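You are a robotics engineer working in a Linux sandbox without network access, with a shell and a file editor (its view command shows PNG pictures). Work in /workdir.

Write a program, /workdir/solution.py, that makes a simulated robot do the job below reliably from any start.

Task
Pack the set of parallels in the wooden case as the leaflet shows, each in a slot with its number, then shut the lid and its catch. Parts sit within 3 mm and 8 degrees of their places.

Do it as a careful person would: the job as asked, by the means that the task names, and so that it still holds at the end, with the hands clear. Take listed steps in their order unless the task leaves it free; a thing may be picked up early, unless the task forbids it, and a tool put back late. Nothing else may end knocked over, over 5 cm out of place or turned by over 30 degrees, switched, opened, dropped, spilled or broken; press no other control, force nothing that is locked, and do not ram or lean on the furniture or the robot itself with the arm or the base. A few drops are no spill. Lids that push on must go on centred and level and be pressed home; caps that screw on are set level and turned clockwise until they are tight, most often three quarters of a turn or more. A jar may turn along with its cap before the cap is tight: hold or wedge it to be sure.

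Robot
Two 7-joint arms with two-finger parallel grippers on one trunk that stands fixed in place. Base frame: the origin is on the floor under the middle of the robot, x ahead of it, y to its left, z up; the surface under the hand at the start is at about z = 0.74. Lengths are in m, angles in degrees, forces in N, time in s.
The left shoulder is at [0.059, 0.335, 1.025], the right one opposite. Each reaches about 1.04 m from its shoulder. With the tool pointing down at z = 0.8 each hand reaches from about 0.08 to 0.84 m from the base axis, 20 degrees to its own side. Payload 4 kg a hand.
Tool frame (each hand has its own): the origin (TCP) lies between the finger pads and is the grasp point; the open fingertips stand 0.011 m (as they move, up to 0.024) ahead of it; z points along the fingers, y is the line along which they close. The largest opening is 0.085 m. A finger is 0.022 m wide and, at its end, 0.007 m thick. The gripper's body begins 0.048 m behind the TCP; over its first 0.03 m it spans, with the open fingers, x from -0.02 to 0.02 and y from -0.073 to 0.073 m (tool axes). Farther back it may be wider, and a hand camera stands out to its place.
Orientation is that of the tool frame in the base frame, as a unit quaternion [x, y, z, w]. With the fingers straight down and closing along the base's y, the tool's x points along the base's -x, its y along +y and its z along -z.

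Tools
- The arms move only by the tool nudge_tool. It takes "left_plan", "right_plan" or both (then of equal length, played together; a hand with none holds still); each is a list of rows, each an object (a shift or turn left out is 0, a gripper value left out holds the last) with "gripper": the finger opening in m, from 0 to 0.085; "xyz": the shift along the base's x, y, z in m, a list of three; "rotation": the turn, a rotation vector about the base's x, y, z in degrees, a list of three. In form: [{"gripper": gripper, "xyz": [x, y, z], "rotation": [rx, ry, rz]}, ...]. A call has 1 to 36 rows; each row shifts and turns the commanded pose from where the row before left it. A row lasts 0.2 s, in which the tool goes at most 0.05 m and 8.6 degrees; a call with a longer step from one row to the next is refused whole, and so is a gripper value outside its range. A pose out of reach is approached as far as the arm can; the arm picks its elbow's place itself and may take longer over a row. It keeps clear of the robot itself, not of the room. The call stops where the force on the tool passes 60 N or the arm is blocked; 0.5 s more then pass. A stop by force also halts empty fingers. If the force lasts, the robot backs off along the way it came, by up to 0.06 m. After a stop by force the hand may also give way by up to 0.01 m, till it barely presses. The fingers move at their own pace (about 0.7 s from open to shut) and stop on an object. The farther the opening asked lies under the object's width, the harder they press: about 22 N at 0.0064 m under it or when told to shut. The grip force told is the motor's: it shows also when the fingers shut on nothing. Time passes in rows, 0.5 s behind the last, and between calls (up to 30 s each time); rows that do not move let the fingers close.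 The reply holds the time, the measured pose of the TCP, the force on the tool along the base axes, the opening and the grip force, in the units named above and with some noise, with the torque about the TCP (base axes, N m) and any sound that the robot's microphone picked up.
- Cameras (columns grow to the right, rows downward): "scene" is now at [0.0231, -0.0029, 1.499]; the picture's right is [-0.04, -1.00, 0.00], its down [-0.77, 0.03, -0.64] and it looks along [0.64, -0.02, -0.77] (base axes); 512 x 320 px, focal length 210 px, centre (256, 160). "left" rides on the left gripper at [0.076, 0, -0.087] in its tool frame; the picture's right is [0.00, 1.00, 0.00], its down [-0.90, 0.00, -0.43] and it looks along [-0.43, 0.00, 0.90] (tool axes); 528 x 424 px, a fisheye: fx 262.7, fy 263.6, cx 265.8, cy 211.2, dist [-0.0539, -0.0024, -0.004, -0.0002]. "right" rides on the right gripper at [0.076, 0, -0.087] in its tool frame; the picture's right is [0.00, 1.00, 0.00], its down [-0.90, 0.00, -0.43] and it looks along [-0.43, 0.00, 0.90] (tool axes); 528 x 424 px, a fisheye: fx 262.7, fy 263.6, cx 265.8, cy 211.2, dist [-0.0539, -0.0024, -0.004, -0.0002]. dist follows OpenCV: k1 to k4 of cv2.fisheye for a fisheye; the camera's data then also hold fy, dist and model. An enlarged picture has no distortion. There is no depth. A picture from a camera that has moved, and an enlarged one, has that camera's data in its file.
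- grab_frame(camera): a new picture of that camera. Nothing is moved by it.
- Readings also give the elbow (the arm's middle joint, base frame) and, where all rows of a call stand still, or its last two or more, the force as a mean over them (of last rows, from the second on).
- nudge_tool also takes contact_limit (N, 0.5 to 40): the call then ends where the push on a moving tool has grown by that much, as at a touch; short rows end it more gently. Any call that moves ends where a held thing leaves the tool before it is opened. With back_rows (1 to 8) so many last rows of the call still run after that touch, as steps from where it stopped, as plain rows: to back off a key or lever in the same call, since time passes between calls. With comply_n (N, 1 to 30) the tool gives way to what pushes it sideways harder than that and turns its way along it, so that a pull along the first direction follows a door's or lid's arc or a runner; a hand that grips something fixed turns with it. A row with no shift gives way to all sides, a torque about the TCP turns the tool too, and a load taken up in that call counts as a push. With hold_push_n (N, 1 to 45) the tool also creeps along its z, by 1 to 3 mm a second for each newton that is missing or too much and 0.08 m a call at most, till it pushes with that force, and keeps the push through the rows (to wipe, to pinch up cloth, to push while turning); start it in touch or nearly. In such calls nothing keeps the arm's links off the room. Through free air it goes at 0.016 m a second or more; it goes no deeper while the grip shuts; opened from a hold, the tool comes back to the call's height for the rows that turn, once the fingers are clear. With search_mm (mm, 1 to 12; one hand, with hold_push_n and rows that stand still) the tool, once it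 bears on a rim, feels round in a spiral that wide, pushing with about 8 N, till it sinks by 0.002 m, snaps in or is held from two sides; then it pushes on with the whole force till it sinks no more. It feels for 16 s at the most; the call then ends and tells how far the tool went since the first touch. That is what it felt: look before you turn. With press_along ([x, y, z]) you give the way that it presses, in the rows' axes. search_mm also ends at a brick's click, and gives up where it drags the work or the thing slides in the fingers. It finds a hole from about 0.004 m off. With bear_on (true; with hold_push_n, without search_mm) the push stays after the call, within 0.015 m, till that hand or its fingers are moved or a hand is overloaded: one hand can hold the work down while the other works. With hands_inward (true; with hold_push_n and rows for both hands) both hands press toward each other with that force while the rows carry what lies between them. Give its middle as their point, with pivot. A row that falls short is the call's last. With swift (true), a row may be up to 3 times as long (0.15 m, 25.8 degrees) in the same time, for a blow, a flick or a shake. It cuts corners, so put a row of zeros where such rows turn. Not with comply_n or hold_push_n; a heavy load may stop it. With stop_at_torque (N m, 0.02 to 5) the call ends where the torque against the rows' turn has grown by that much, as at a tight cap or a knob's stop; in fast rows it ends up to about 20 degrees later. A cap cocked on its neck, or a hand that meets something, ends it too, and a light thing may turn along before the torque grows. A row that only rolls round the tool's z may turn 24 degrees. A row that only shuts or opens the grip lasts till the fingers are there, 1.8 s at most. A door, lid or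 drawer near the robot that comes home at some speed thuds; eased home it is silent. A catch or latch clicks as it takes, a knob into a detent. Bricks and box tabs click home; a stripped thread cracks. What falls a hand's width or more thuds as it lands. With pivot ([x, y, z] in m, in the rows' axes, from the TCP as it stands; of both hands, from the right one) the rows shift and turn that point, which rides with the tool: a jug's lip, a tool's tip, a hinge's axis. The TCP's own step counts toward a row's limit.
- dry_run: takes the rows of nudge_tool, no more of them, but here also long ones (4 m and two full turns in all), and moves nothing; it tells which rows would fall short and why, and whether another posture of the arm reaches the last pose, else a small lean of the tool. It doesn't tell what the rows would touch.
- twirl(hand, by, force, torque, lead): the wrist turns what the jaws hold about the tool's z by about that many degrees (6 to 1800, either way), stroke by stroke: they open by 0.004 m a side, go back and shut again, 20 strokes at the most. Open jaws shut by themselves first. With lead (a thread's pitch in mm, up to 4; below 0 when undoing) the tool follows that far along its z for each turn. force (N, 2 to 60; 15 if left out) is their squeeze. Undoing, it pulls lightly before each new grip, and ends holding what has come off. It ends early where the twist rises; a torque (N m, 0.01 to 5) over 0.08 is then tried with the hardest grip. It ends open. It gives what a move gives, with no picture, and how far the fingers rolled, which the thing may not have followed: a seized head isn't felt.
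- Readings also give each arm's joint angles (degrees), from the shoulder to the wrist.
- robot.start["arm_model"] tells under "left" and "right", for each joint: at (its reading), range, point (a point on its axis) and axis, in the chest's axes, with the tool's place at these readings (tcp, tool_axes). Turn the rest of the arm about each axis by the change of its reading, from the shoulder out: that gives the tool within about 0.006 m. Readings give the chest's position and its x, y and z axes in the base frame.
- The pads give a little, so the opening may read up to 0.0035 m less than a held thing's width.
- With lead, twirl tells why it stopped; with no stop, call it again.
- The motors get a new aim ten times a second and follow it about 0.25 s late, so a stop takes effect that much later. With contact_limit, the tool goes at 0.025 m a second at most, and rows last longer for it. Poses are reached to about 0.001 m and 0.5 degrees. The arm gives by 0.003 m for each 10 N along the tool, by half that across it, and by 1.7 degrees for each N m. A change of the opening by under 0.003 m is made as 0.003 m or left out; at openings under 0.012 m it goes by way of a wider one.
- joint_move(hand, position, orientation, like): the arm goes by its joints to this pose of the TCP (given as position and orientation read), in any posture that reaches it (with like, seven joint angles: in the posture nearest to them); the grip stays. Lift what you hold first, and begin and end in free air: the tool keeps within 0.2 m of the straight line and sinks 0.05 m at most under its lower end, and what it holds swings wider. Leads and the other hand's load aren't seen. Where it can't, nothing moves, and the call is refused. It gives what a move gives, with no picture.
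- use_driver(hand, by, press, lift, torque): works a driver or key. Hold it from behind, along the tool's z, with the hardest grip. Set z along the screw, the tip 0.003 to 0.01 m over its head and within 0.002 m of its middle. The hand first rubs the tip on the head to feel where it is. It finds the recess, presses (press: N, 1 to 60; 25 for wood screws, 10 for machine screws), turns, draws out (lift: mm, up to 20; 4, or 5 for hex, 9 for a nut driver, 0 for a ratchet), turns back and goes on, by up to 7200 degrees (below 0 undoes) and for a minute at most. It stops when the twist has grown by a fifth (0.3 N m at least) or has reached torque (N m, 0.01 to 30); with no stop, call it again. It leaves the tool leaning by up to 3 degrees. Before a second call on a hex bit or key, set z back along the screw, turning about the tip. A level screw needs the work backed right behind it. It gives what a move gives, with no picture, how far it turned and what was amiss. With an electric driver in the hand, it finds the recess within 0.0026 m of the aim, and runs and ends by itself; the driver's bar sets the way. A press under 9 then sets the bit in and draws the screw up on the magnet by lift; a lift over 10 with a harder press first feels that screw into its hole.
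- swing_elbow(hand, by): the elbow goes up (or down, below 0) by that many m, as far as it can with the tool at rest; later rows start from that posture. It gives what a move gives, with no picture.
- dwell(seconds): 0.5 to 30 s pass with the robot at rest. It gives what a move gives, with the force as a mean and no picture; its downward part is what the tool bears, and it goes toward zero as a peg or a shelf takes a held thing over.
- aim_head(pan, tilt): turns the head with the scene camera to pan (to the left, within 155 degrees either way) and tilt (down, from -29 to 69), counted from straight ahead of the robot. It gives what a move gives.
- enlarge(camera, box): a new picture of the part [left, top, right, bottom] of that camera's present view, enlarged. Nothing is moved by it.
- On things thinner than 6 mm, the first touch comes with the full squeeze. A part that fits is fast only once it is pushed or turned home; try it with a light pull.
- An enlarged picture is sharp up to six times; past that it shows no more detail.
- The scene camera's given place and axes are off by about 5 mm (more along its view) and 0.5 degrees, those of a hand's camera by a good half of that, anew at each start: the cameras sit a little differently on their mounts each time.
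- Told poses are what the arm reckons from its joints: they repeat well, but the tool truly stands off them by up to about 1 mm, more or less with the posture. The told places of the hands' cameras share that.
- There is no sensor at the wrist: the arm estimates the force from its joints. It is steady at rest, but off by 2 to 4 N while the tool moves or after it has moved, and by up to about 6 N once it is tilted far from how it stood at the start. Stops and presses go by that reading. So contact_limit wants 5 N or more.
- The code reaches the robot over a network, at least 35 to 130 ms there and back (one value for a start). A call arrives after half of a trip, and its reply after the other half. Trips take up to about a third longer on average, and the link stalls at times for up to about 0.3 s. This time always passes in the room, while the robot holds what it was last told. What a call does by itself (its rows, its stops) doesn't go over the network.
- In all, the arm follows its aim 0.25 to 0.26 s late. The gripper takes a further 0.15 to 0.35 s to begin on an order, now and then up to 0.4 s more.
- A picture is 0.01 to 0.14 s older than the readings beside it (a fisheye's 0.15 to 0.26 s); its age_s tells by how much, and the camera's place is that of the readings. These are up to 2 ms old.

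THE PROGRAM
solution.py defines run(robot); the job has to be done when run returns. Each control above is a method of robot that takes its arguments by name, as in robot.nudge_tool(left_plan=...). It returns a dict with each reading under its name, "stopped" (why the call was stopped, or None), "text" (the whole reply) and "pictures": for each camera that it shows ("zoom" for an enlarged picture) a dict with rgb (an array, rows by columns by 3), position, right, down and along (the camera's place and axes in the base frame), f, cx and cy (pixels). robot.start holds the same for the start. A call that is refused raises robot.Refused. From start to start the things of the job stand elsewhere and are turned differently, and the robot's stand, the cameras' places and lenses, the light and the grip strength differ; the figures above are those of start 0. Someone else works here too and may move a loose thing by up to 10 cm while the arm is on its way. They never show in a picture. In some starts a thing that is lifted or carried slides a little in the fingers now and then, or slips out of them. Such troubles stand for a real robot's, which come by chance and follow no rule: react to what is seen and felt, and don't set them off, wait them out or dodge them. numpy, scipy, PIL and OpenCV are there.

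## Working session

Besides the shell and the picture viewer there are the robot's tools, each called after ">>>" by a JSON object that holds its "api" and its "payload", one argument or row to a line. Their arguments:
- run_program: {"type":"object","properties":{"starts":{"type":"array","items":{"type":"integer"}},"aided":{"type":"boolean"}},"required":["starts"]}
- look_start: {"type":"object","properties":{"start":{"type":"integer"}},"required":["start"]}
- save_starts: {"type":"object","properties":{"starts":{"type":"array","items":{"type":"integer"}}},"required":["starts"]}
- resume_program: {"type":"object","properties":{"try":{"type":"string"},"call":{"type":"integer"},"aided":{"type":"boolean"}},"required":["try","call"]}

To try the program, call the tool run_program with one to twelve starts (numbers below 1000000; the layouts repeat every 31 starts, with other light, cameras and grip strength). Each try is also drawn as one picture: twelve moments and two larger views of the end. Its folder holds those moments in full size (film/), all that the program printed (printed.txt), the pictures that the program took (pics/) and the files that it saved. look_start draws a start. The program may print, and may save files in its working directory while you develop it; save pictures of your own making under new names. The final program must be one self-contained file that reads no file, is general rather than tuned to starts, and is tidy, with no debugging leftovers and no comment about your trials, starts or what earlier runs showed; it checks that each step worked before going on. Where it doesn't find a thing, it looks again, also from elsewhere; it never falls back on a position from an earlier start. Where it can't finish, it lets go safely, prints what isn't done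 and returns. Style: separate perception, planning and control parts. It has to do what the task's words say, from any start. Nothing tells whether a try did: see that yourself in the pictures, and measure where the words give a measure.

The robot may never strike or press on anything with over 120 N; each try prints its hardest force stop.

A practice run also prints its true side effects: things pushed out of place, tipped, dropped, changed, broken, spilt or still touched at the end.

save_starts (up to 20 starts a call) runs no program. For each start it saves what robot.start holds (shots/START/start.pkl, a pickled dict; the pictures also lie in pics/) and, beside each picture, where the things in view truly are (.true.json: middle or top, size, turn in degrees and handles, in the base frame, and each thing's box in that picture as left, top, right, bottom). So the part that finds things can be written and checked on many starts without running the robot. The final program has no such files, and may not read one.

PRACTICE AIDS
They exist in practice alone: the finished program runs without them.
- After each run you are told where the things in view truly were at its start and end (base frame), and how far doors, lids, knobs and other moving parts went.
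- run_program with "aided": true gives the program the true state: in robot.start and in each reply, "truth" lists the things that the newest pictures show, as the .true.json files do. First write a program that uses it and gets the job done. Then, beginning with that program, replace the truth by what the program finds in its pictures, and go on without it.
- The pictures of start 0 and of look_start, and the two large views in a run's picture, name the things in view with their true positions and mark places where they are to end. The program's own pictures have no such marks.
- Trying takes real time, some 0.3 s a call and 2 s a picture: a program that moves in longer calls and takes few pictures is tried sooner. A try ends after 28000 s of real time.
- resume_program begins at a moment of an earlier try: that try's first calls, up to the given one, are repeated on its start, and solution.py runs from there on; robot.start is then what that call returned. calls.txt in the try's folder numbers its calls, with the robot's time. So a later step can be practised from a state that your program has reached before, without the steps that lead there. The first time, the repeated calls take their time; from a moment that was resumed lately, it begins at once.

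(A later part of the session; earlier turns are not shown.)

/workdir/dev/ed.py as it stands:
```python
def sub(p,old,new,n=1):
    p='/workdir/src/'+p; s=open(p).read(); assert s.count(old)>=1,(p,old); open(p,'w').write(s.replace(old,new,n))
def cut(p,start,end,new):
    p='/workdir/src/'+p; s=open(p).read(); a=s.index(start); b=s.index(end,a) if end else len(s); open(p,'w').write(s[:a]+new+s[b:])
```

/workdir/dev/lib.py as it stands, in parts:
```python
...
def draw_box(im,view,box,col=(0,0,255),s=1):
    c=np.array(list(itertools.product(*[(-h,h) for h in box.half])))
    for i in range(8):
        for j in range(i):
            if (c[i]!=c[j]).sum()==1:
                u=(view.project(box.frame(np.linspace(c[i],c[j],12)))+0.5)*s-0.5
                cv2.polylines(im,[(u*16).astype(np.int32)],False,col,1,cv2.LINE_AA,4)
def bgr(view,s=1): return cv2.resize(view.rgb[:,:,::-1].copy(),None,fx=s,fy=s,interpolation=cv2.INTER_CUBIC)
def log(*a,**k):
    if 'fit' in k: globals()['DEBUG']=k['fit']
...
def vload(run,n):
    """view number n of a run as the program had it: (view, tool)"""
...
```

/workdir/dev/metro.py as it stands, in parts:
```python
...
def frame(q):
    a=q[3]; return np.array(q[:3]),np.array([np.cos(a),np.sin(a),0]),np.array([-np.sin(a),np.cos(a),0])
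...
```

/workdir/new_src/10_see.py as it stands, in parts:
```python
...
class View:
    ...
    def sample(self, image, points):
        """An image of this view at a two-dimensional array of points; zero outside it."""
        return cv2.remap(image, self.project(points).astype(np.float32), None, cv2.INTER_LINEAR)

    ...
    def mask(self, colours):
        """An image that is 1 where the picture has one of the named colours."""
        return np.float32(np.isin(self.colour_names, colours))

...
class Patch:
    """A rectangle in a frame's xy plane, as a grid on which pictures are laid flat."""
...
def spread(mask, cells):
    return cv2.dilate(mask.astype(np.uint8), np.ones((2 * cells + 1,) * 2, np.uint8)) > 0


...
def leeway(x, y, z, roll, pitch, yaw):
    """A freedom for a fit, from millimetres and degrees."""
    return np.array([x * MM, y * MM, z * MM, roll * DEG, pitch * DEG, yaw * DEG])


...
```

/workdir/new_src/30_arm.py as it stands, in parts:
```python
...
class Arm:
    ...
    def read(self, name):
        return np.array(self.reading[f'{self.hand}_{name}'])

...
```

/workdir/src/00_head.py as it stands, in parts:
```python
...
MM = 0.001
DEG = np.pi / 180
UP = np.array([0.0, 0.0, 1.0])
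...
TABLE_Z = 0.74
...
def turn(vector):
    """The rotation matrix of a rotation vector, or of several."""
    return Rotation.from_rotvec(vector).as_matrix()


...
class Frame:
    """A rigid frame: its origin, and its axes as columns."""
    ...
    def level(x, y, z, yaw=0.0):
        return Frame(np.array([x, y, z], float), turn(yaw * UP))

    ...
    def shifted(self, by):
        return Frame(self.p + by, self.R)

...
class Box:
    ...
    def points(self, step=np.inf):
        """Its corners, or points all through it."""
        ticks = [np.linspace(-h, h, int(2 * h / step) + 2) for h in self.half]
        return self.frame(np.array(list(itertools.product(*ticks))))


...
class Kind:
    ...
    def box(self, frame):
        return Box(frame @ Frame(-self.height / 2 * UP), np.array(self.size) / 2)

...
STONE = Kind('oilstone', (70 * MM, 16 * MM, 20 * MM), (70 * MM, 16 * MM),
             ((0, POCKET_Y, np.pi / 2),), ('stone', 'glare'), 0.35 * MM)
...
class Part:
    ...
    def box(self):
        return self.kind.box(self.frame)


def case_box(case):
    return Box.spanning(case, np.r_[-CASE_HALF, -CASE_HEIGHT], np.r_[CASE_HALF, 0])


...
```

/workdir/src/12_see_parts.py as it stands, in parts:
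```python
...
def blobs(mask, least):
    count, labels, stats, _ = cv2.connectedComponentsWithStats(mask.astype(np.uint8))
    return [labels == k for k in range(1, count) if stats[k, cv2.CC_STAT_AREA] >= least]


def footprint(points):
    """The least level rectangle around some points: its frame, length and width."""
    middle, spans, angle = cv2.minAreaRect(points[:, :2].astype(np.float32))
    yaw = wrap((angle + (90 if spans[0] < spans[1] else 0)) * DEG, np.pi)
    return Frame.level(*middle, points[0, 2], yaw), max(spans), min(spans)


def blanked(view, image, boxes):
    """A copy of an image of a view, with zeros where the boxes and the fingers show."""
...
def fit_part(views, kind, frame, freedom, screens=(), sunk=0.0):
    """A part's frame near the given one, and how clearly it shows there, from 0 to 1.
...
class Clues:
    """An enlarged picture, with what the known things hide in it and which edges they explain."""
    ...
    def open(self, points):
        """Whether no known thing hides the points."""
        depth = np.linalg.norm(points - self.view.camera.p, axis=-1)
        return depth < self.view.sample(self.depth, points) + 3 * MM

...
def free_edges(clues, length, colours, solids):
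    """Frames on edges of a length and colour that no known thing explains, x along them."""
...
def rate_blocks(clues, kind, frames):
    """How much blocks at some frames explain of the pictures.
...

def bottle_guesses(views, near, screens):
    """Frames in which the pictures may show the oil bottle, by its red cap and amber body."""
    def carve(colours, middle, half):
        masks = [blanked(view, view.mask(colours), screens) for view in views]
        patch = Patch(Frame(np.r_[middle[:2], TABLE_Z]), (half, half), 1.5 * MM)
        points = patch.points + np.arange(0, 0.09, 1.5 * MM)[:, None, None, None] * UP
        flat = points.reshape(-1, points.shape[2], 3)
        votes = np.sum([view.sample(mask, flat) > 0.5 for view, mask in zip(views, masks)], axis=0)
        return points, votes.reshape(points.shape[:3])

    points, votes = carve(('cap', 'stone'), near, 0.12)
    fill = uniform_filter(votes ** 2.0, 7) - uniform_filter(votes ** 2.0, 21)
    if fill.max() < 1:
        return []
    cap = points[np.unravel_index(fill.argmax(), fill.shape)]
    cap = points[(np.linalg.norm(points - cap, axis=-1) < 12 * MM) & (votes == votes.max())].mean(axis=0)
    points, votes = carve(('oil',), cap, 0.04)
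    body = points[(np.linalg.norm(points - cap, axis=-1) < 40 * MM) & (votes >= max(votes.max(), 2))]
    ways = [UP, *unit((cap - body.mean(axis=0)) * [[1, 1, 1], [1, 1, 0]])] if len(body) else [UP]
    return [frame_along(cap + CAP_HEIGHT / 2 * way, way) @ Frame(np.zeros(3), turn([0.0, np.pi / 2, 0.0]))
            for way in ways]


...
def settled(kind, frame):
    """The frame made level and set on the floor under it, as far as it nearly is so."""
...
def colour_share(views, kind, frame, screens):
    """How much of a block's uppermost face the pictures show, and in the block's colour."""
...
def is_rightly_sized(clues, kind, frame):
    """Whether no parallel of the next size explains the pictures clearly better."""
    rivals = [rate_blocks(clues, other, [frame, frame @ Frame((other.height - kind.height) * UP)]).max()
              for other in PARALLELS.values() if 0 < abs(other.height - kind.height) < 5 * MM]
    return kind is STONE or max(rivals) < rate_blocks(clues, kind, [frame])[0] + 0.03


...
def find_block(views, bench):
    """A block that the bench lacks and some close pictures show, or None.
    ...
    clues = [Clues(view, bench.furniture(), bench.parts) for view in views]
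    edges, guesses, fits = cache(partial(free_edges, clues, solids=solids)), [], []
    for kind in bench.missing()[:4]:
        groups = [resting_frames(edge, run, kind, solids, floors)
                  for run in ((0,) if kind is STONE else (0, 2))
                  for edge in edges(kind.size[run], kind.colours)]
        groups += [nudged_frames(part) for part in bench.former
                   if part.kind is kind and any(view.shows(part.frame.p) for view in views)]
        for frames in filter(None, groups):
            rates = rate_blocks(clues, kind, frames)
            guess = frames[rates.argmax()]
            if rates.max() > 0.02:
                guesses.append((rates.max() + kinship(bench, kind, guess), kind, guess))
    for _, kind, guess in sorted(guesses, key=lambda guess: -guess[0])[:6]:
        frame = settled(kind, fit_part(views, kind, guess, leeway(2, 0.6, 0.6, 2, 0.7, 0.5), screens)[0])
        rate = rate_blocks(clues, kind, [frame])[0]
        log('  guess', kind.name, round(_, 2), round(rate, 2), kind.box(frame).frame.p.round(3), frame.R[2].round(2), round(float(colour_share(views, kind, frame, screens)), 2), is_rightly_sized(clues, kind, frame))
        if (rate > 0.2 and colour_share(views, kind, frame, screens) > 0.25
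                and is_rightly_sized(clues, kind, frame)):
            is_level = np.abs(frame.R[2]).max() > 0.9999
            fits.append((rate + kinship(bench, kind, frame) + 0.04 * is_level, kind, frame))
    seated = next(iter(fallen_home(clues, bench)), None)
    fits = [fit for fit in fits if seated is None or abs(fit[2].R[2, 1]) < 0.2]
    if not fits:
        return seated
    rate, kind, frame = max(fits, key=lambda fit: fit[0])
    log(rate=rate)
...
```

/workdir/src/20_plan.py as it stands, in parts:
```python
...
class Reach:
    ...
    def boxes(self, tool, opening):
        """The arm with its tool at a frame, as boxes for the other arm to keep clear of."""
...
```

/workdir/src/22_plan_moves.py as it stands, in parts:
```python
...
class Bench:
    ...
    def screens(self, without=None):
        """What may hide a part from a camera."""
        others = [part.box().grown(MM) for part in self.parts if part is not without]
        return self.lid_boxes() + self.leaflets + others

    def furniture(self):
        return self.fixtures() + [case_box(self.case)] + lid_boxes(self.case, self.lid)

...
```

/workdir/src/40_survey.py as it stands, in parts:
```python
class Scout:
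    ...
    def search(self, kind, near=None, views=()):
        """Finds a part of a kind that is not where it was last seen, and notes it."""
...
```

```bash
cd /workdir && cp final/solution_048.py solution.py; for r in runs/049_*; do echo $r; grep "SPOTS\|guess\|FOUND" $r/log.txt | head -14 | cut -c1-170; done; sed -n 140,175p src/10_see.py; grep -n "def fit_outline" -A45 src/10_see.py; grep -n "STONE =\|^HUES" -A4 src/00_head.py
```

```text
runs/049_start113
  79.3 v011 SPOTS oilstone [([0.543, 0.36], 104), ([0.601, -0.144], 1289), ([0.549, 0.398], 148), ([0.6, -0.138], 778), ([0.528, 0.406], 65), ([0.539, 0.367], 130)]
 105.0 v014   guess oilstone 0.19 0.2 [ 0.595 -0.138  0.75 ] [0. 0. 1.] 0.58 True
 105.0 v014   guess oilstone 0.08 0.08 [ 0.61  -0.158  0.774] [ 1.   -0.07 -0.02] 0.24 True
 105.0 v014   guess oilstone 0.03 0.03 [ 0.593 -0.143  0.786] [ 0.99 -0.14 -0.09] 0.1 True
 105.0 v014 FOUND oilstone near [ 0.601  -0.1437] 3 moved []
runs/049_start144
  80.3 v011 SPOTS oilstone [([0.552, 0.364], 90), ([0.596, -0.141], 970), ([0.539, 0.398], 151), ([0.603, -0.144], 929), ([0.535, 0.382], 122), ([0.527, 0.374], 112)]
 116.9 v015   guess oilstone 0.23 0.27 [ 0.595 -0.138  0.75 ] [-0.  0.  1.] 0.63 True
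 116.9 v015   guess oilstone 0.1 0.23 [ 0.594 -0.139  0.75 ] [ 0.06 -0.04  1.  ] 0.64 True
 116.9 v015 FOUND oilstone near [ 0.5958 -0.141 ] 4 moved []
runs/049_start175
  79.9 v011 SPOTS oilstone [([0.604, -0.14], 1048), ([0.549, 0.407], 144), ([0.6, -0.141], 844), ([0.531, 0.399], 83), ([0.533, 0.372], 115)]
 107.8 v014   guess oilstone 0.03 0.01 [ 0.583 -0.144  0.798] [-0.87 -0.39  0.29] 0.18 True
 107.8 v014   guess oilstone 0.02 -0.0 [ 0.585 -0.14   0.789] [-0.87 -0.39  0.32] 0.24 True
 107.8 v014 FOUND oilstone near [ 0.6044 -0.1404] 3 moved []
 124.3 v018 FOUND oilstone near [0.5495 0.4068] 4 moved []
 130.3 v019 SPOTS oilstone []
 137.9 v020 SPOTS oilstone [([0.529, 0.381], 148)]
runs/049_start20
  81.3 v011 SPOTS oilstone [([0.551, 0.364], 112), ([0.602, -0.141], 1217), ([0.55, 0.404], 151), ([0.599, -0.142], 844), ([0.532, 0.389], 128), ([0.531, 0.369], 122)]
 108.4 v014   guess oilstone 0.29 0.27 [ 0.595 -0.137  0.75 ] [-0.  0.  1.] 0.76 True
 108.4 v014   guess oilstone 0.11 0.04 [ 0.61  -0.158  0.775] [ 1. -0.  0.] 0.25 True
 108.4 v014   guess oilstone 0.03 0.03 [ 0.583 -0.137  0.783] [-0.88 -0.41  0.23] 0.34 True
 108.4 v014 FOUND oilstone near [ 0.6022 -0.1414] 3 moved []
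runs/049_start206
  81.7 v011 SPOTS oilstone [([0.552, 0.363], 94), ([0.604, -0.143], 1220), ([0.554, 0.404], 144), ([0.538, 0.357], 106), ([0.599, -0.142], 900), ([0.534, 0.387], 173), ([
 107.9 v014   guess oilstone 0.17 0.21 [ 0.597 -0.139  0.75 ] [ 0. -0.  1.] 0.55 True
 107.9 v014   guess oilstone 0.13 0.22 [ 0.597 -0.139  0.75 ] [0. 0. 1.] 0.57 True
 107.9 v014 FOUND oilstone near [ 0.6044 -0.1427] 3 moved []
runs/049_start361
  82.2 v011 SPOTS oilstone [([0.602, -0.144], 1008), ([0.55, 0.385], 135), ([0.599, -0.142], 821), ([0.534, 0.384], 106), ([0.527, 0.37], 126)]
 108.4 v014   guess oilstone 0.03 0.03 [ 0.531 -0.051  0.815] [ 0.97 -0.24  0.09] 0.0 True
 108.4 v014   guess oilstone 0.03 0.03 [ 0.543 -0.057  0.81 ] [-0.97  0.21 -0.09] 0.04 True
 108.4 v014 FOUND oilstone near [ 0.6021 -0.1438] 3 moved []
 126.8 v018 FOUND oilstone near [0.5495 0.3851] 4 moved []
 135.1 v019 SPOTS oilstone []
 142.7 v020 SPOTS oilstone [([0.529, 0.383], 117)]
 150.0 v021 SPOTS oilstone [([0.537, 0.368], 94)]
 156.8 v022 SPOTS oilstone [([0.54, 0.381], 135)]
 163.1 v023 SPOTS oilstone []
 165.8 v024 SPOTS oilstone []
 171.2 v025 SPOTS oilstone [([0.608, -0.149], 382), ([0.53, 0.39], 126)]
 173.9 v026 SPOTS oilstone [([0.601, -0.141], 997), ([0.539, 0.39], 122)]
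runs/049_start51
  80.7 v011 SPOTS oilstone [([0.55, 0.367], 110), ([0.597, -0.141], 1094), ([0.545, 0.4], 117), ([0.603, -0.142], 968), ([0.539, 0.388], 122), ([0.535, 0.374], 137)]
 118.1 v015   guess oilstone 0.13 0.24 [ 0.595 -0.138  0.75 ] [-0.  0.  1.] 0.65 True
 118.1 v015   guess oilstone 0.08 0.22 [ 0.595 -0.139  0.75 ] [-0.  0.  1.] 0.65 True
 118.1 v015 FOUND oilstone near [ 0.5972 -0.1407] 4 moved []
runs/049_start82
  80.3 v011 SPOTS oilstone [([0.546, 0.369], 151), ([0.598, -0.145], 1192), ([0.548, 0.388], 187), ([0.605, -0.139], 850), ([0.534, 0.408], 160), ([0.535, 0.369], 169)]
 104.7 v014 FOUND oilstone near [ 0.5983 -0.1445] 3 moved []
 122.0 v018 FOUND oilstone near [0.5484 0.3879] 4 moved []
 129.7 v019 SPOTS oilstone []
 137.2 v020 SPOTS oilstone [([0.531, 0.382], 184)]
 144.2 v021 SPOTS oilstone [([0.538, 0.367], 171)]
 150.9 v022 SPOTS oilstone [([0.541, 0.382], 151)]
 157.2 v023 SPOTS oilstone [([0.534, 0.358], 133)]

def spread(mask, cells):
    return cv2.dilate(mask.astype(np.uint8), np.ones((2 * cells + 1,) * 2, np.uint8)) > 0


# ---- fitting outlines -----------------------------------------------------------------
# An outline is an array of [point, direction of the edge there], in a thing's own frame.
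def trace(lines, count):
    """The outline along some straight lines, each given by its two ends."""
    start, end = np.array(lines, float).swapaxes(0, 1)
    along = unit(end - start)
    points = np.linspace(start + MM * along, end - MM * along, count, axis=1)
    return np.stack(np.broadcast_arrays(points, along[:, None]), axis=2).reshape(-1, 2, 3)


def sides(corners):
    return list(zip(corners, np.roll(corners, 1, axis=0)))


def rectangle(x, y):
    return np.array([[x, y, 0], [-x, y, 0], [-x, -y, 0], [x, -y, 0]])


def climb(score, size):
    """The best of a few numbers between -3 and 3, by differential evolution from zero."""
    random = np.random.default_rng(0)
    xs = np.clip(random.normal(0, 1.3, (1500, size)), -3, 3) * (random.random((1500, size)) < 0.6)
    scores = score(xs)
    for step in 0.4 * 0.78 ** np.arange(18):
        best = np.argsort(-scores)[:40]
        a, b, c = xs[random.choice(best, (3, 350))]
        young = np.where(random.random(a.shape) < 0.7, a, b) + random.random((350, 1)) ** 2 * (b - c)
        young = np.clip(young + random.normal(0, step, a.shape) * (random.random(a.shape) < 0.5), -3, 3)
        xs, scores = np.vstack([xs[best], young]), np.r_[scores[best], score(young)]
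    return xs[np.argmax(scores)]

177:def fit_outline(views, outlines, frame, freedom, screens=()):
178-    """The frame near the given one that lays the outlines on the pictures' edges.
179-
180-    `freedom` says how far it is likely off: three shifts and three turns in its own axes.
181-    Also returned is how clearly each point of the outlines then shows.
182-    """
183-    outlines = [o[view.shows(frame(o[:, 0]), screens)] for view, o in zip(views, outlines)]
184-    if min(len(o) for o in outlines) < 8:
185-        return frame, np.zeros(1)
186-
187-    def support(xs):
188-        origins = frame(xs[:, None, :3] * freedom[:3])
189-        axes = (frame.R @ turn(xs[:, 3:] * freedom[3:])).transpose(0, 2, 1)
190-        return np.hstack([view.edges(origins + o[:, 0] @ axes, o[:, 1] @ axes)
191-                          for view, o in zip(views, outlines)])
192-
193-    x = climb(lambda xs: support(xs).mean(axis=1) - 0.015 * np.log1p(xs ** 2).sum(axis=1), 6)
194-    fitted = frame @ Frame(x[:3] * freedom[:3], turn(x[3:] * freedom[3:]))
195-    log(fit=(outlines, fitted, support(x[None])[0]))
196-    return fitted, support(x[None])[0]
197-
198-
199-def leeway(x, y, z, roll, pitch, yaw):
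200-    """A freedom for a fit, from millimetres and degrees."""
201-    return np.array([x * MM, y * MM, z * MM, roll * DEG, pitch * DEG, yaw * DEG])
202-
203-
204-# ---- the case -------------------------------------------------------------------------
205-def case_patterns(step, packed, eye):
206-    """The open case as an eye over it sees it: the shades of its insert, and where it is warm."""
207-    fine = Patch(Frame(np.zeros(3)), (CASE_HALF + 10 * MM) // step * step, step / 4)
208-    x, y = np.abs(fine.xy[..., 0]), fine.xy[..., 1]
209-    shade = np.ones(x.shape, np.float32)
210-    for slot_y in SLOT_Y.values():
211-        shade[(np.abs(x - SLOT_X) < 24 * MM) & (np.abs(y - slot_y + 8.3 * MM) < 2.8 * MM)] = 0.8
212-        shade[(np.abs(x - SLOT_X) < SLOT_LENGTH / 2) & (np.abs(y - slot_y) < SLOT_WIDTH / 2)] = 0
213-    shade[(x < POCKET_SIZE[0] / 2) & (np.abs(y - POCKET_Y) < POCKET_SIZE[1] / 2)] = 0
214-    shade[np.hypot(x, y - HOLE_Y) < HOLE_RADIUS] = 0
215-    warm = np.float32((x < CASE_HALF[0]) & (y > -CASE_HALF[1]) & (np.abs(fine.xy) > INSERT_HALF).any(axis=-1))
216-    for part in packed:
217-        sights = part.kind.box(part.kind.seat(part.seat)).points() - eye
218-        cells = ((eye - sights * eye[2] / sights[:, 2:])[:, :2] / fine.step + fine.count).astype(np.int32)
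219-        image, value = (shade, 1.8) if 'steel' in part.kind.colours else (warm, 1.0)
220-        cv2.fillConvexPoly(shade, cv2.convexHull(cells), 1.0)
221-        cv2.fillConvexPoly(image, cv2.convexHull(cells[1::2].copy()), value)
222-    return [cv2.GaussianBlur(pattern, (0, 0), 2.5)[::4, ::4] for pattern in (shade, warm)]
215:STONE = Kind('oilstone', (70 * MM, 16 * MM, 20 * MM), (70 * MM, 16 * MM),
216-             ((0, POCKET_Y, np.pi / 2),), ('stone', 'glare'), 0.35 * MM)
217-BOTTLE = Kind('oil bottle', (22 * MM, 22 * MM, 44 * MM), (12.4 * MM, 12.4 * MM),
218-              ((0, HOLE_Y, 0),), ('cap', 'oil'), is_round=True)
219-PARALLELS = {size: Kind(f'{size} mm parallel', (100 * MM, 4 * MM, size * MM), (100 * MM, 4 * MM),
--
225:HUES = {'bench': (0.0, 0.0), 'insert': (0.12, 0.13), 'steel': (0.24, 0.08), 'rack': (-0.05, 0.5),
226-        'wood': (0.48, -0.25), 'stone': (0.85, -0.28), 'cap': (0.8, 0.03), 'oil': (0.68, -0.58)}
227-
228-
229-@dataclass(eq=False)
```

```bash
cd /workdir && export OMP_NUM_THREADS=1 && cat > /tmp/s1.py <<'EOF'
exec(open('/workdir/dev/lib.py').read())
import re
ims=[]
for run in sorted(glob.glob('runs/049_*')):
    run=run[5:]
    m=re.search(r'v(\d+) FOUND oilstone near .*\] (\d) moved',open(f'runs/{run}/log.txt').read()); n,k=int(m[1]),int(m[2])
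    views=[vload(run,j)[0] for j in range(n-k+1,n+1)]; b=views[0].bench
    clues=[Clues(v,b.furniture(),b.parts) for v in views]; screens=b.screens()
    true=Frame.level(0.595,-0.138,TABLE_Z+0.02,132*DEG)
    f,c=fit_part(views,STONE,true,leeway(2,0.6,0.6,2,0.7,0.5),screens); f=settled(STONE,f)
    print(run,k,f.p.round(4),round(f.yaw/DEG,1),round(c,2),rate_blocks(clues,STONE,[f]).round(2),[rate_blocks([cl],STONE,[f])[0].round(2) for cl in clues],[round(float(colour_share([v],STONE,f,screens)),2) for v in views],len(free_edges(clues,0.07,STONE.colours,b.boxes())))
    if run[9:] in ('361','82','175'):
        for v in views:
            im=bgr(v); m=v.mask(STONE.colours)>0; im[m&~spread(~m,1)^m]=(255,0,255); draw_box(im,v,STONE.box(f),(255,255,0)); ims.append(im)
cv2.imwrite('pics/a.png',np.vstack([np.hstack(ims[k:k+3]) for k in range(0,9,3)]))
EOF
python3 /tmp/s1.py
```

```text
049_start113 3 [ 0.5948 -0.1379  0.76  ] 132.1 0.51 [0.2] [np.float64(0.26), np.float64(0.13), np.float64(0.22)] [0.81, 0.12, 0.82] 24
049_start144 4 [ 0.5946 -0.138   0.76  ] 132.0 0.56 [0.27] [np.float64(0.33), np.float64(0.32), np.float64(0.18), np.float64(0.23)] [0.73, 0.78, 0.2, 0.79] 24
049_start175 3 [ 0.5959 -0.1381  0.76  ] 132.1 0.48 [0.19] [np.float64(0.23), np.float64(0.25), np.float64(0.08)] [0.83, 0.76, 0.65] 24
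049_start20 3 [ 0.5951 -0.1378  0.76  ] 132.1 0.54 [0.29] [np.float64(0.3), np.float64(0.28), np.float64(0.3)] [0.81, 0.82, 0.77] 24
049_start206 3 [ 0.5967 -0.1387  0.76  ] 132.2 0.55 [0.22] [np.float64(0.24), np.float64(0.14), np.float64(0.29)] [0.83, 0.06, 0.83] 24
049_start361 3 [ 0.5956 -0.1384  0.76  ] 132.1 0.54 [0.23] [np.float64(0.29), np.float64(0.15), np.float64(0.26)] [0.83, 0.05, 0.83] 24
049_start51 4 [ 0.5956 -0.1381  0.76  ] 132.1 0.54 [0.24] [np.float64(0.29), np.float64(0.26), np.float64(0.16), np.float64(0.27)] [0.78, 0.83, 0.17, 0.83] 24
049_start82 3 [ 0.596  -0.1381  0.76  ] 132.1 0.52 [0.22] [np.float64(0.14), np.float64(0.27), np.float64(0.24)] [0.3, 0.83, 0.83] 24
```

View /workdir/pics/a.png

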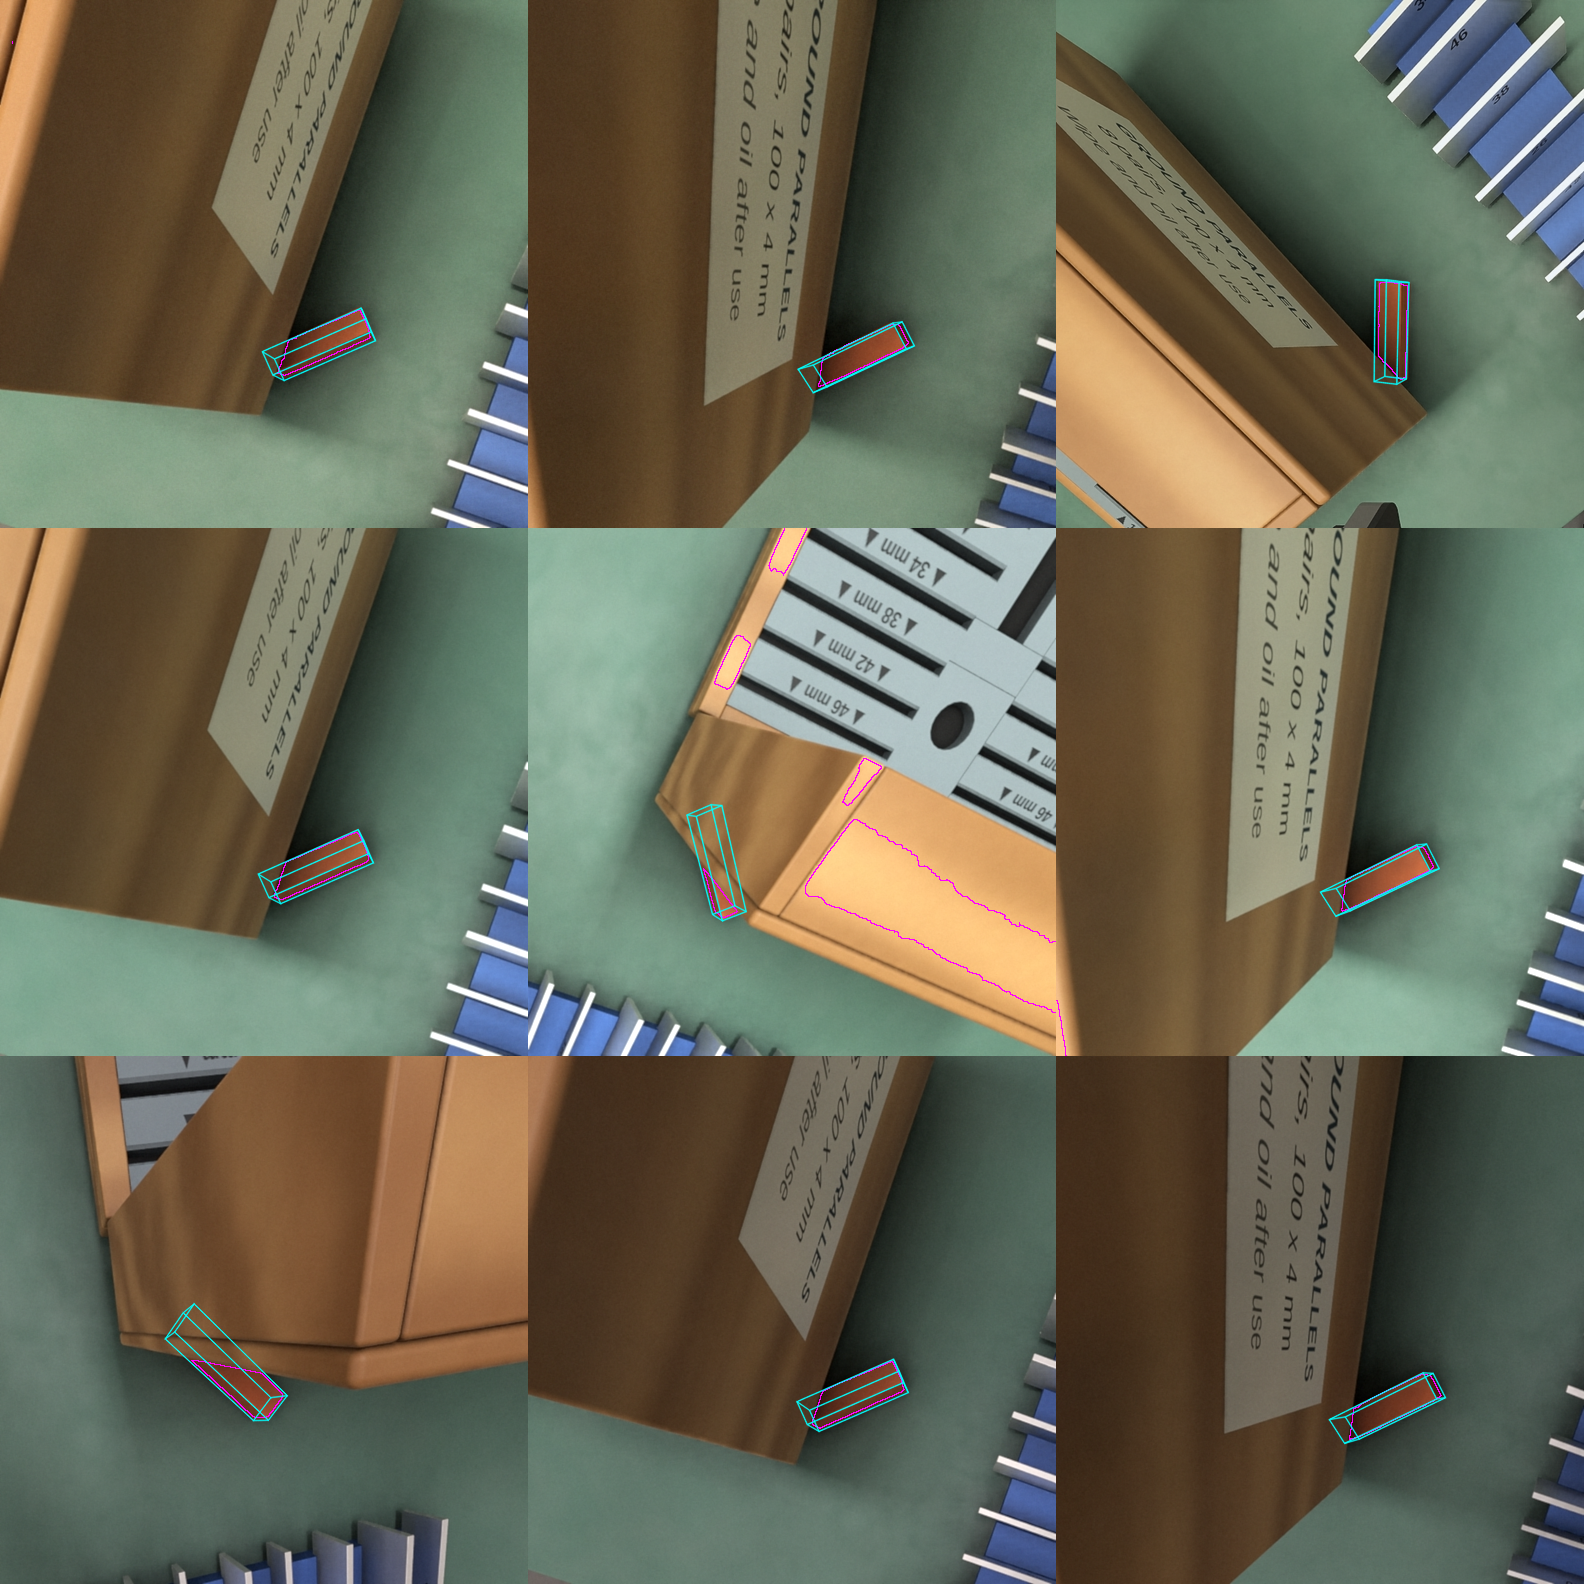

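```bash
cd /workdir && export OMP_NUM_THREADS=1 && grep "guess oilstone" runs/04[1-7]_*/log.txt runs/03[78]_*/log.txt | python3 -c "
import sys,re
for l in sys.stdin:
    m=re.search(r'guess oilstone (\S+) (\S+) (\[.*?\]) (\[.*?\]) (\S+)',l)
    r,s=float(m[2]),float(m[5])
    if 0.1<r<0.26 and s>0.25: print(l.strip()[5:140])
" | head -60
python3 - <<'EOF'
exec(open('dev/ed.py').read())
sub('12_see_parts.py','''def bottle_guesses(''','''def flat_frames(views, kind, bench):
    """Frames in which a block may lie flat on the bench, about where two pictures have its colour."""
    screens, top = bench.screens() + [case_box(bench.case)], bench.top
    patch = Patch(Frame(np.r_[top.frame.p[:2], TABLE_Z + kind.height / 2]), top.half[:2] + 45 * MM, 1.5 * MM)
    votes = sum(view.sample(blanked(view, view.mask(kind.colours), screens), patch.points) > 0.5
                for view in views)
    lies = [Frame(kind.height * UP), Frame(np.r_[0, -kind.height, kind.size[1]] / 2, turn([np.pi / 2, 0, 0]))]
    for blob in blobs(votes > 1, 150):
        middle, length, _ = footprint(patch.points[blob])
        if 0.4 < length / kind.size[0] < 1.3:
            foot, slide = middle.shifted(-kind.height / 2 * UP), abs(kind.size[0] - length) / 2 + 5 * MM
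            yield [foot @ Frame.level(x, y * MM, 0.0, yaw * DEG) @ lie for x, y, yaw, lie in itertools.product(
                np.arange(-slide, slide, 2 * MM), range(-4, 5), (-3, -1.5, 0, 1.5, 3), lies)]


def bottle_guesses(''')
sub('12_see_parts.py','''        for frames in filter(None, groups):''','''        groups += flat_frames(views, kind, bench) if kind is STONE else []
        for frames in filter(None, groups):''')
sub('12_see_parts.py','''        if (rate > 0.2 and colour_share(views, kind, frame, screens) > 0.25
                and is_rightly_sized(clues, kind, frame)):''','''        share = colour_share(views, kind, frame, screens)
        least = 0.13 if kind is STONE and share > 0.4 else 0.2      # its colour is its own
        if rate > least and share > 0.25 and is_rightly_sized(clues, kind, frame):''')
EOF
cat > /tmp/s2.py <<'EOF'
exec(open('/workdir/dev/lib.py').read())
import re,time
def log(*a,**k):
    if a and 'guess' in a[0] and a[1]=='oilstone': G.append((a[2],a[3],a[6]))
for run in sys.argv[1:]:
    run=run.split('/')[-1]; text=open(f'runs/{run}/log.txt').read()
    for m in list(re.finditer(r'v(\d+) FOUND oilstone near .*\] (\d) moved',text))[:3]:
        n,k=int(m[1]),int(m[2])
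        views=[vload(run,j)[0] for j in range(n-k+1,n+1)]; b=views[-1].bench
        b.parts=[p for p in b.parts if p.kind is not STONE]
        try: nxt=[p for p in vload(run,n+1)[0].bench.parts if p.kind is STONE]
        except Exception: nxt=[]
        G=[]; t=time.time(); p=find_block(views,b); t=time.time()-t
        d=None if p is None or not nxt else (round(float(np.linalg.norm(p.box().frame.p-nxt[0].box().frame.p)/MM),1),np.abs(np.diag(p.frame.R.T@nxt[0].frame.R)).round(3))
        print(run,n,p and (p.kind.name,p.box().frame.p.round(3),p.frame.R[2].round(2)),'before:',bool(nxt),d,[tuple(float(x) for x in g) for g in G[:3]],round(t,1),flush=True)
EOF
python3 /tmp/s2.py runs/049_*
```

```text
041_start303/log.txt:  83.3 v013   guess oilstone 0.08 0.13 [ 0.5   -0.39   0.755] [-0. -0.  1.] 0.7 True
041_start304/log.txt:  84.9 v013   guess oilstone 0.08 0.25 [ 0.859 -0.264  0.753] [-0. -0. -1.] 0.82 True
041_start306/log.txt:  84.1 v013   guess oilstone 0.09 0.24 [ 0.76  -0.121  0.75 ] [-0.05 -0.11 -0.99] 0.8 True
041_start306/log.txt:  84.1 v013   guess oilstone 0.07 0.23 [ 0.759 -0.121  0.751] [ 0.13  0.09 -0.99] 0.79 True
041_start309/log.txt:  84.2 v013   guess oilstone 0.14 0.15 [ 0.837 -0.2    0.75 ] [-0.01  0.93 -0.36] 0.77 True
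041_start310/log.txt:  88.0 v013   guess oilstone 0.18 0.2 [ 0.864 -0.172  0.75 ] [0.04 0.21 0.98] 0.86 True
041_start310/log.txt:  88.0 v013   guess oilstone 0.1 0.18 [ 0.863 -0.176  0.754] [-0.07 -0.    1.  ] 0.76 True
041_start310/log.txt: 174.3 v025   guess oilstone 0.12 0.11 [ 0.868 -0.218  0.753] [ 0.05  0.91 -0.41] 0.75 True
041_start310/log.txt: 174.3 v025   guess oilstone 0.05 0.22 [ 0.869 -0.216  0.752] [ 0.  0. -1.] 0.85 True
041_start312/log.txt:  88.8 v013   guess oilstone 0.09 0.15 [ 0.619 -0.361  0.749] [ 0.    0.91 -0.42] 0.91 True
041_start313/log.txt: 201.5 v026   guess oilstone 0.22 0.21 [ 0.695 -0.005  0.77 ] [ 0. -0.  1.] 0.87 True
041_start313/log.txt: 201.5 v026   guess oilstone 0.16 0.21 [ 0.695 -0.005  0.77 ] [ 0. -0.  1.] 0.86 True
041_start313/log.txt: 201.5 v026   guess oilstone 0.09 0.23 [ 0.695 -0.005  0.77 ] [-0.  0.  1.] 0.89 True
041_start313/log.txt: 201.5 v026   guess oilstone 0.06 0.13 [ 0.695 -0.005  0.772] [-0.08 -0.05  1.  ] 0.85 True
042_start317/log.txt:  79.3 v013   guess oilstone 0.06 0.19 [ 0.708 -0.354  0.753] [ 0.  0. -1.] 0.83 True
042_start318/log.txt: 260.6 v036   guess oilstone 0.03 0.12 [ 0.773 -0.383  0.754] [ 0.02 -0.2  -0.98] 0.81 True
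042_start319/log.txt:  85.0 v013   guess oilstone 0.03 0.11 [ 0.821 -0.286  0.75 ] [-0.02  0.92 -0.39] 0.8 True
042_start321/log.txt: 297.0 v039   guess oilstone 0.2 0.12 [ 0.576 -0.304  0.752] [0.07 0.31 0.95] 0.79 True
042_start321/log.txt: 297.0 v039   guess oilstone 0.19 0.15 [ 0.576 -0.304  0.751] [ 0.02  0.31 -0.95] 0.8 True
042_start322/log.txt: 202.2 v030   guess oilstone 0.23 0.18 [ 0.601 -0.275  0.763] [0. 1. 0.] 0.83 True
042_start322/log.txt: 202.2 v030   guess oilstone 0.19 0.16 [ 0.601 -0.275  0.763] [-0.  1. -0.] 0.82 True
042_start322/log.txt: 202.2 v030   guess oilstone 0.16 0.18 [ 0.601 -0.274  0.763] [-0.  1.  0.] 0.83 True
042_start322/log.txt: 202.2 v030   guess oilstone 0.14 0.22 [ 0.601 -0.275  0.761] [ 0.  1. -0.] 0.87 True
042_start322/log.txt: 202.2 v030   guess oilstone 0.13 0.22 [ 0.601 -0.275  0.761] [-0.  1.  0.] 0.86 True
042_start322/log.txt: 202.2 v030   guess oilstone 0.09 0.17 [ 0.601 -0.275  0.763] [-0.  1. -0.] 0.83 True
042_start322/log.txt: 240.9 v034   guess oilstone 0.34 0.23 [ 0.601 -0.275  0.761] [-0.  1.  0.] 0.89 True
042_start322/log.txt: 240.9 v034   guess oilstone 0.3 0.2 [ 0.601 -0.275  0.763] [0. 1. 0.] 0.86 True
042_start322/log.txt: 240.9 v034   guess oilstone 0.29 0.19 [ 0.601 -0.275  0.763] [-0.  1.  0.] 0.85 True
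042_start322/log.txt: 240.9 v034   guess oilstone 0.27 0.2 [ 0.601 -0.275  0.762] [0.04 1.   0.05] 0.84 True
042_start322/log.txt: 240.9 v034   guess oilstone 0.25 0.17 [ 0.6   -0.275  0.76 ] [-0.    0.99 -0.16] 0.91 True
042_start322/log.txt: 240.9 v034   guess oilstone 0.25 0.18 [ 0.601 -0.275  0.76 ] [-0.06  1.   -0.06] 0.93 True
042_start324/log.txt:  82.0 v013   guess oilstone 0.15 0.15 [ 0.674 -0.375  0.749] [ 0.    0.92 -0.4 ] 0.85 True
042_start325/log.txt:  99.6 v013   guess oilstone 0.19 0.23 [ 0.452 -0.208  0.751] [-0.05  0.09  0.99] 0.83 True
042_start325/log.txt:  99.6 v013   guess oilstone 0.12 0.15 [ 0.452 -0.209  0.753] [-0.15  0.    0.99] 0.82 True
042_start325/log.txt:  99.6 v013   guess oilstone 0.11 0.14 [ 0.451 -0.208  0.751] [0.07 0.2  0.98] 0.84 True
045_start321/log.txt: 192.3 v028   guess oilstone 0.1 0.12 [ 0.898 -0.127  0.754] [ 0.01  0.56 -0.83] 0.74 True
045_start321/log.txt: 243.1 v036   guess oilstone 0.12 0.16 [ 0.86  -0.155  0.751] [-0.   -0.95  0.31] 0.71 True
045_start9/log.txt:  97.2 v015   guess oilstone 0.11 0.11 [ 0.821 -0.286  0.757] [0.14 0.   0.99] 0.72 True
045_start9/log.txt:  97.2 v015   guess oilstone 0.08 0.2 [ 0.82  -0.285  0.749] [0.01 0.21 0.98] 0.89 True
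046_start327/log.txt:  94.3 v015   guess oilstone 0.08 0.19 [ 0.65  -0.279  0.754] [-0.04 -0.1   0.99] 0.71 True
046_start327/log.txt:  94.3 v015   guess oilstone 0.04 0.23 [ 0.65  -0.279  0.75 ] [-0.02  0.16  0.99] 0.76 True
046_start328/log.txt:  98.7 v015   guess oilstone 0.04 0.13 [ 0.627 -0.418  0.751] [ 0.03  0.26 -0.97] 0.87 True
046_start330/log.txt:  99.1 v015   guess oilstone 0.19 0.22 [ 0.596 -0.139  0.75 ] [0. 0. 1.] 0.67 True
046_start330/log.txt:  99.1 v015   guess oilstone 0.1 0.19 [ 0.596 -0.139  0.751] [0.07 0.01 1.  ] 0.68 True
046_start331/log.txt: 104.5 v015   guess oilstone 0.11 0.19 [ 0.877 -0.21   0.753] [ 0.1   0.09 -0.99] 0.81 True
046_start331/log.txt: 104.5 v015   guess oilstone 0.08 0.23 [ 0.878 -0.212  0.754] [-0.03  0.15  0.99] 0.77 True
046_start332/log.txt: 109.9 v015   guess oilstone 0.18 0.24 [ 0.768 -0.319  0.753] [-0.09 -0.   -1.  ] 0.8 True
046_start332/log.txt: 109.9 v015   guess oilstone 0.16 0.18 [ 0.769 -0.318  0.755] [-0.14  0.    0.99] 0.76 True
046_start333/log.txt: 105.6 v015   guess oilstone 0.05 0.24 [ 0.779 -0.329  0.75 ] [-0.01  0.16  0.99] 0.85 True
046_start337/log.txt: 105.5 v015   guess oilstone 0.12 0.18 [ 0.756 -0.121  0.755] [-0.09  0.09 -0.99] 0.77 True
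046_start337/log.txt: 105.5 v015   guess oilstone 0.12 0.13 [ 0.754 -0.119  0.75 ] [0.02 0.35 0.94] 0.88 True
046_start337/log.txt: 105.5 v015   guess oilstone 0.07 0.21 [ 0.757 -0.121  0.754] [ 0.06  0.05 -1.  ] 0.76 True
047_start342/log.txt: 111.9 v015   guess oilstone 0.2 0.2 [ 0.595 -0.395  0.749] [-0.    0.25  0.97] 0.83 True
047_start342/log.txt: 111.9 v015   guess oilstone 0.16 0.17 [ 0.593 -0.399  0.75 ] [-0.01  0.92 -0.4 ] 0.8 True
047_start342/log.txt: 111.9 v015   guess oilstone 0.15 0.19 [ 0.593 -0.399  0.75 ] [-0.01  0.24  0.97] 0.87 True
047_start342/log.txt: 111.9 v015   guess oilstone 0.09 0.11 [ 0.594 -0.396  0.754] [ 0.14  0.22 -0.97] 0.76 True
047_start342/log.txt: 157.0 v019   guess oilstone 0.32 0.23 [ 0.596 -0.397  0.754] [ 0.13  0.01 -0.99] 0.67 True
047_start344/log.txt: 108.6 v015   guess oilstone 0.09 0.13 [ 0.502 -0.334  0.75 ] [0.01 0.28 0.96] 0.88 True
047_start347/log.txt: 112.3 v015   guess oilstone 0.16 0.19 [ 0.65  -0.364  0.755] [-0.  0.  1.] 0.75 True
047_start347/log.txt: 112.3 v015   guess oilstone 0.16 0.16 [ 0.648 -0.366  0.752] [-0.08  0.21  0.97] 0.82 True
049_start113 14 ('oilstone', array([ 0.594, -0.138,  0.75 ]), array([-0.,  0.,  1.])) before: False None [(0.2, 0.2, 0.59), (0.19, 0.2, 0.58), (0.08, 0.08, 0.24)] 3.0
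049_start144 15 ('oilstone', array([ 0.595, -0.138,  0.75 ]), array([-0.,  0.,  1.])) before: False None [(0.24, 0.26, 0.65), (0.23, 0.27, 0.63), (0.1, 0.23, 0.64)] 3.7
049_start175 14 ('oilstone', array([ 0.596, -0.138,  0.75 ]), array([-0., -0.,  1.])) before: False None [(0.17, 0.18, 0.76), (0.03, 0.01, 0.18), (0.02, -0.0, 0.24)] 2.7
049_start175 18 None before: False None [] 2.4
049_start20 14 ('oilstone', array([ 0.595, -0.138,  0.75 ]), array([-0.,  0.,  1.])) before: False None [(0.29, 0.27, 0.76), (0.29, 0.29, 0.81), (0.11, 0.04, 0.25)] 3.1
049_start206 14 ('oilstone', array([ 0.597, -0.139,  0.75 ]), array([0., 0., 1.])) before: False None [(0.22, 0.22, 0.57), (0.17, 0.21, 0.55), (0.13, 0.22, 0.57)] 2.7
049_start361 14 ('oilstone', array([ 0.595, -0.139,  0.75 ]), array([-0., -0.,  1.])) before: False None [(0.21, 0.22, 0.57), (0.03, 0.03, 0.0), (0.03, 0.03, 0.04)] 2.4
049_start361 18 None before: False None [] 2.9
049_start51 15 ('oilstone', array([ 0.595, -0.138,  0.75 ]), array([-0.,  0.,  1.])) before: False None [(0.22, 0.23, 0.63), (0.13, 0.24, 0.65), (0.08, 0.22, 0.65)] 3.5
049_start82 14 ('oilstone', array([ 0.596, -0.138,  0.75 ]), array([-0.,  0.,  1.])) before: False None [(0.21, 0.22, 0.65)] 2.4
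049_start82 18 None before: False None [] 3.0Exception ignored on flushing sys.stdout:
BrokenPipeError: [Errno 32] Broken pipe
```

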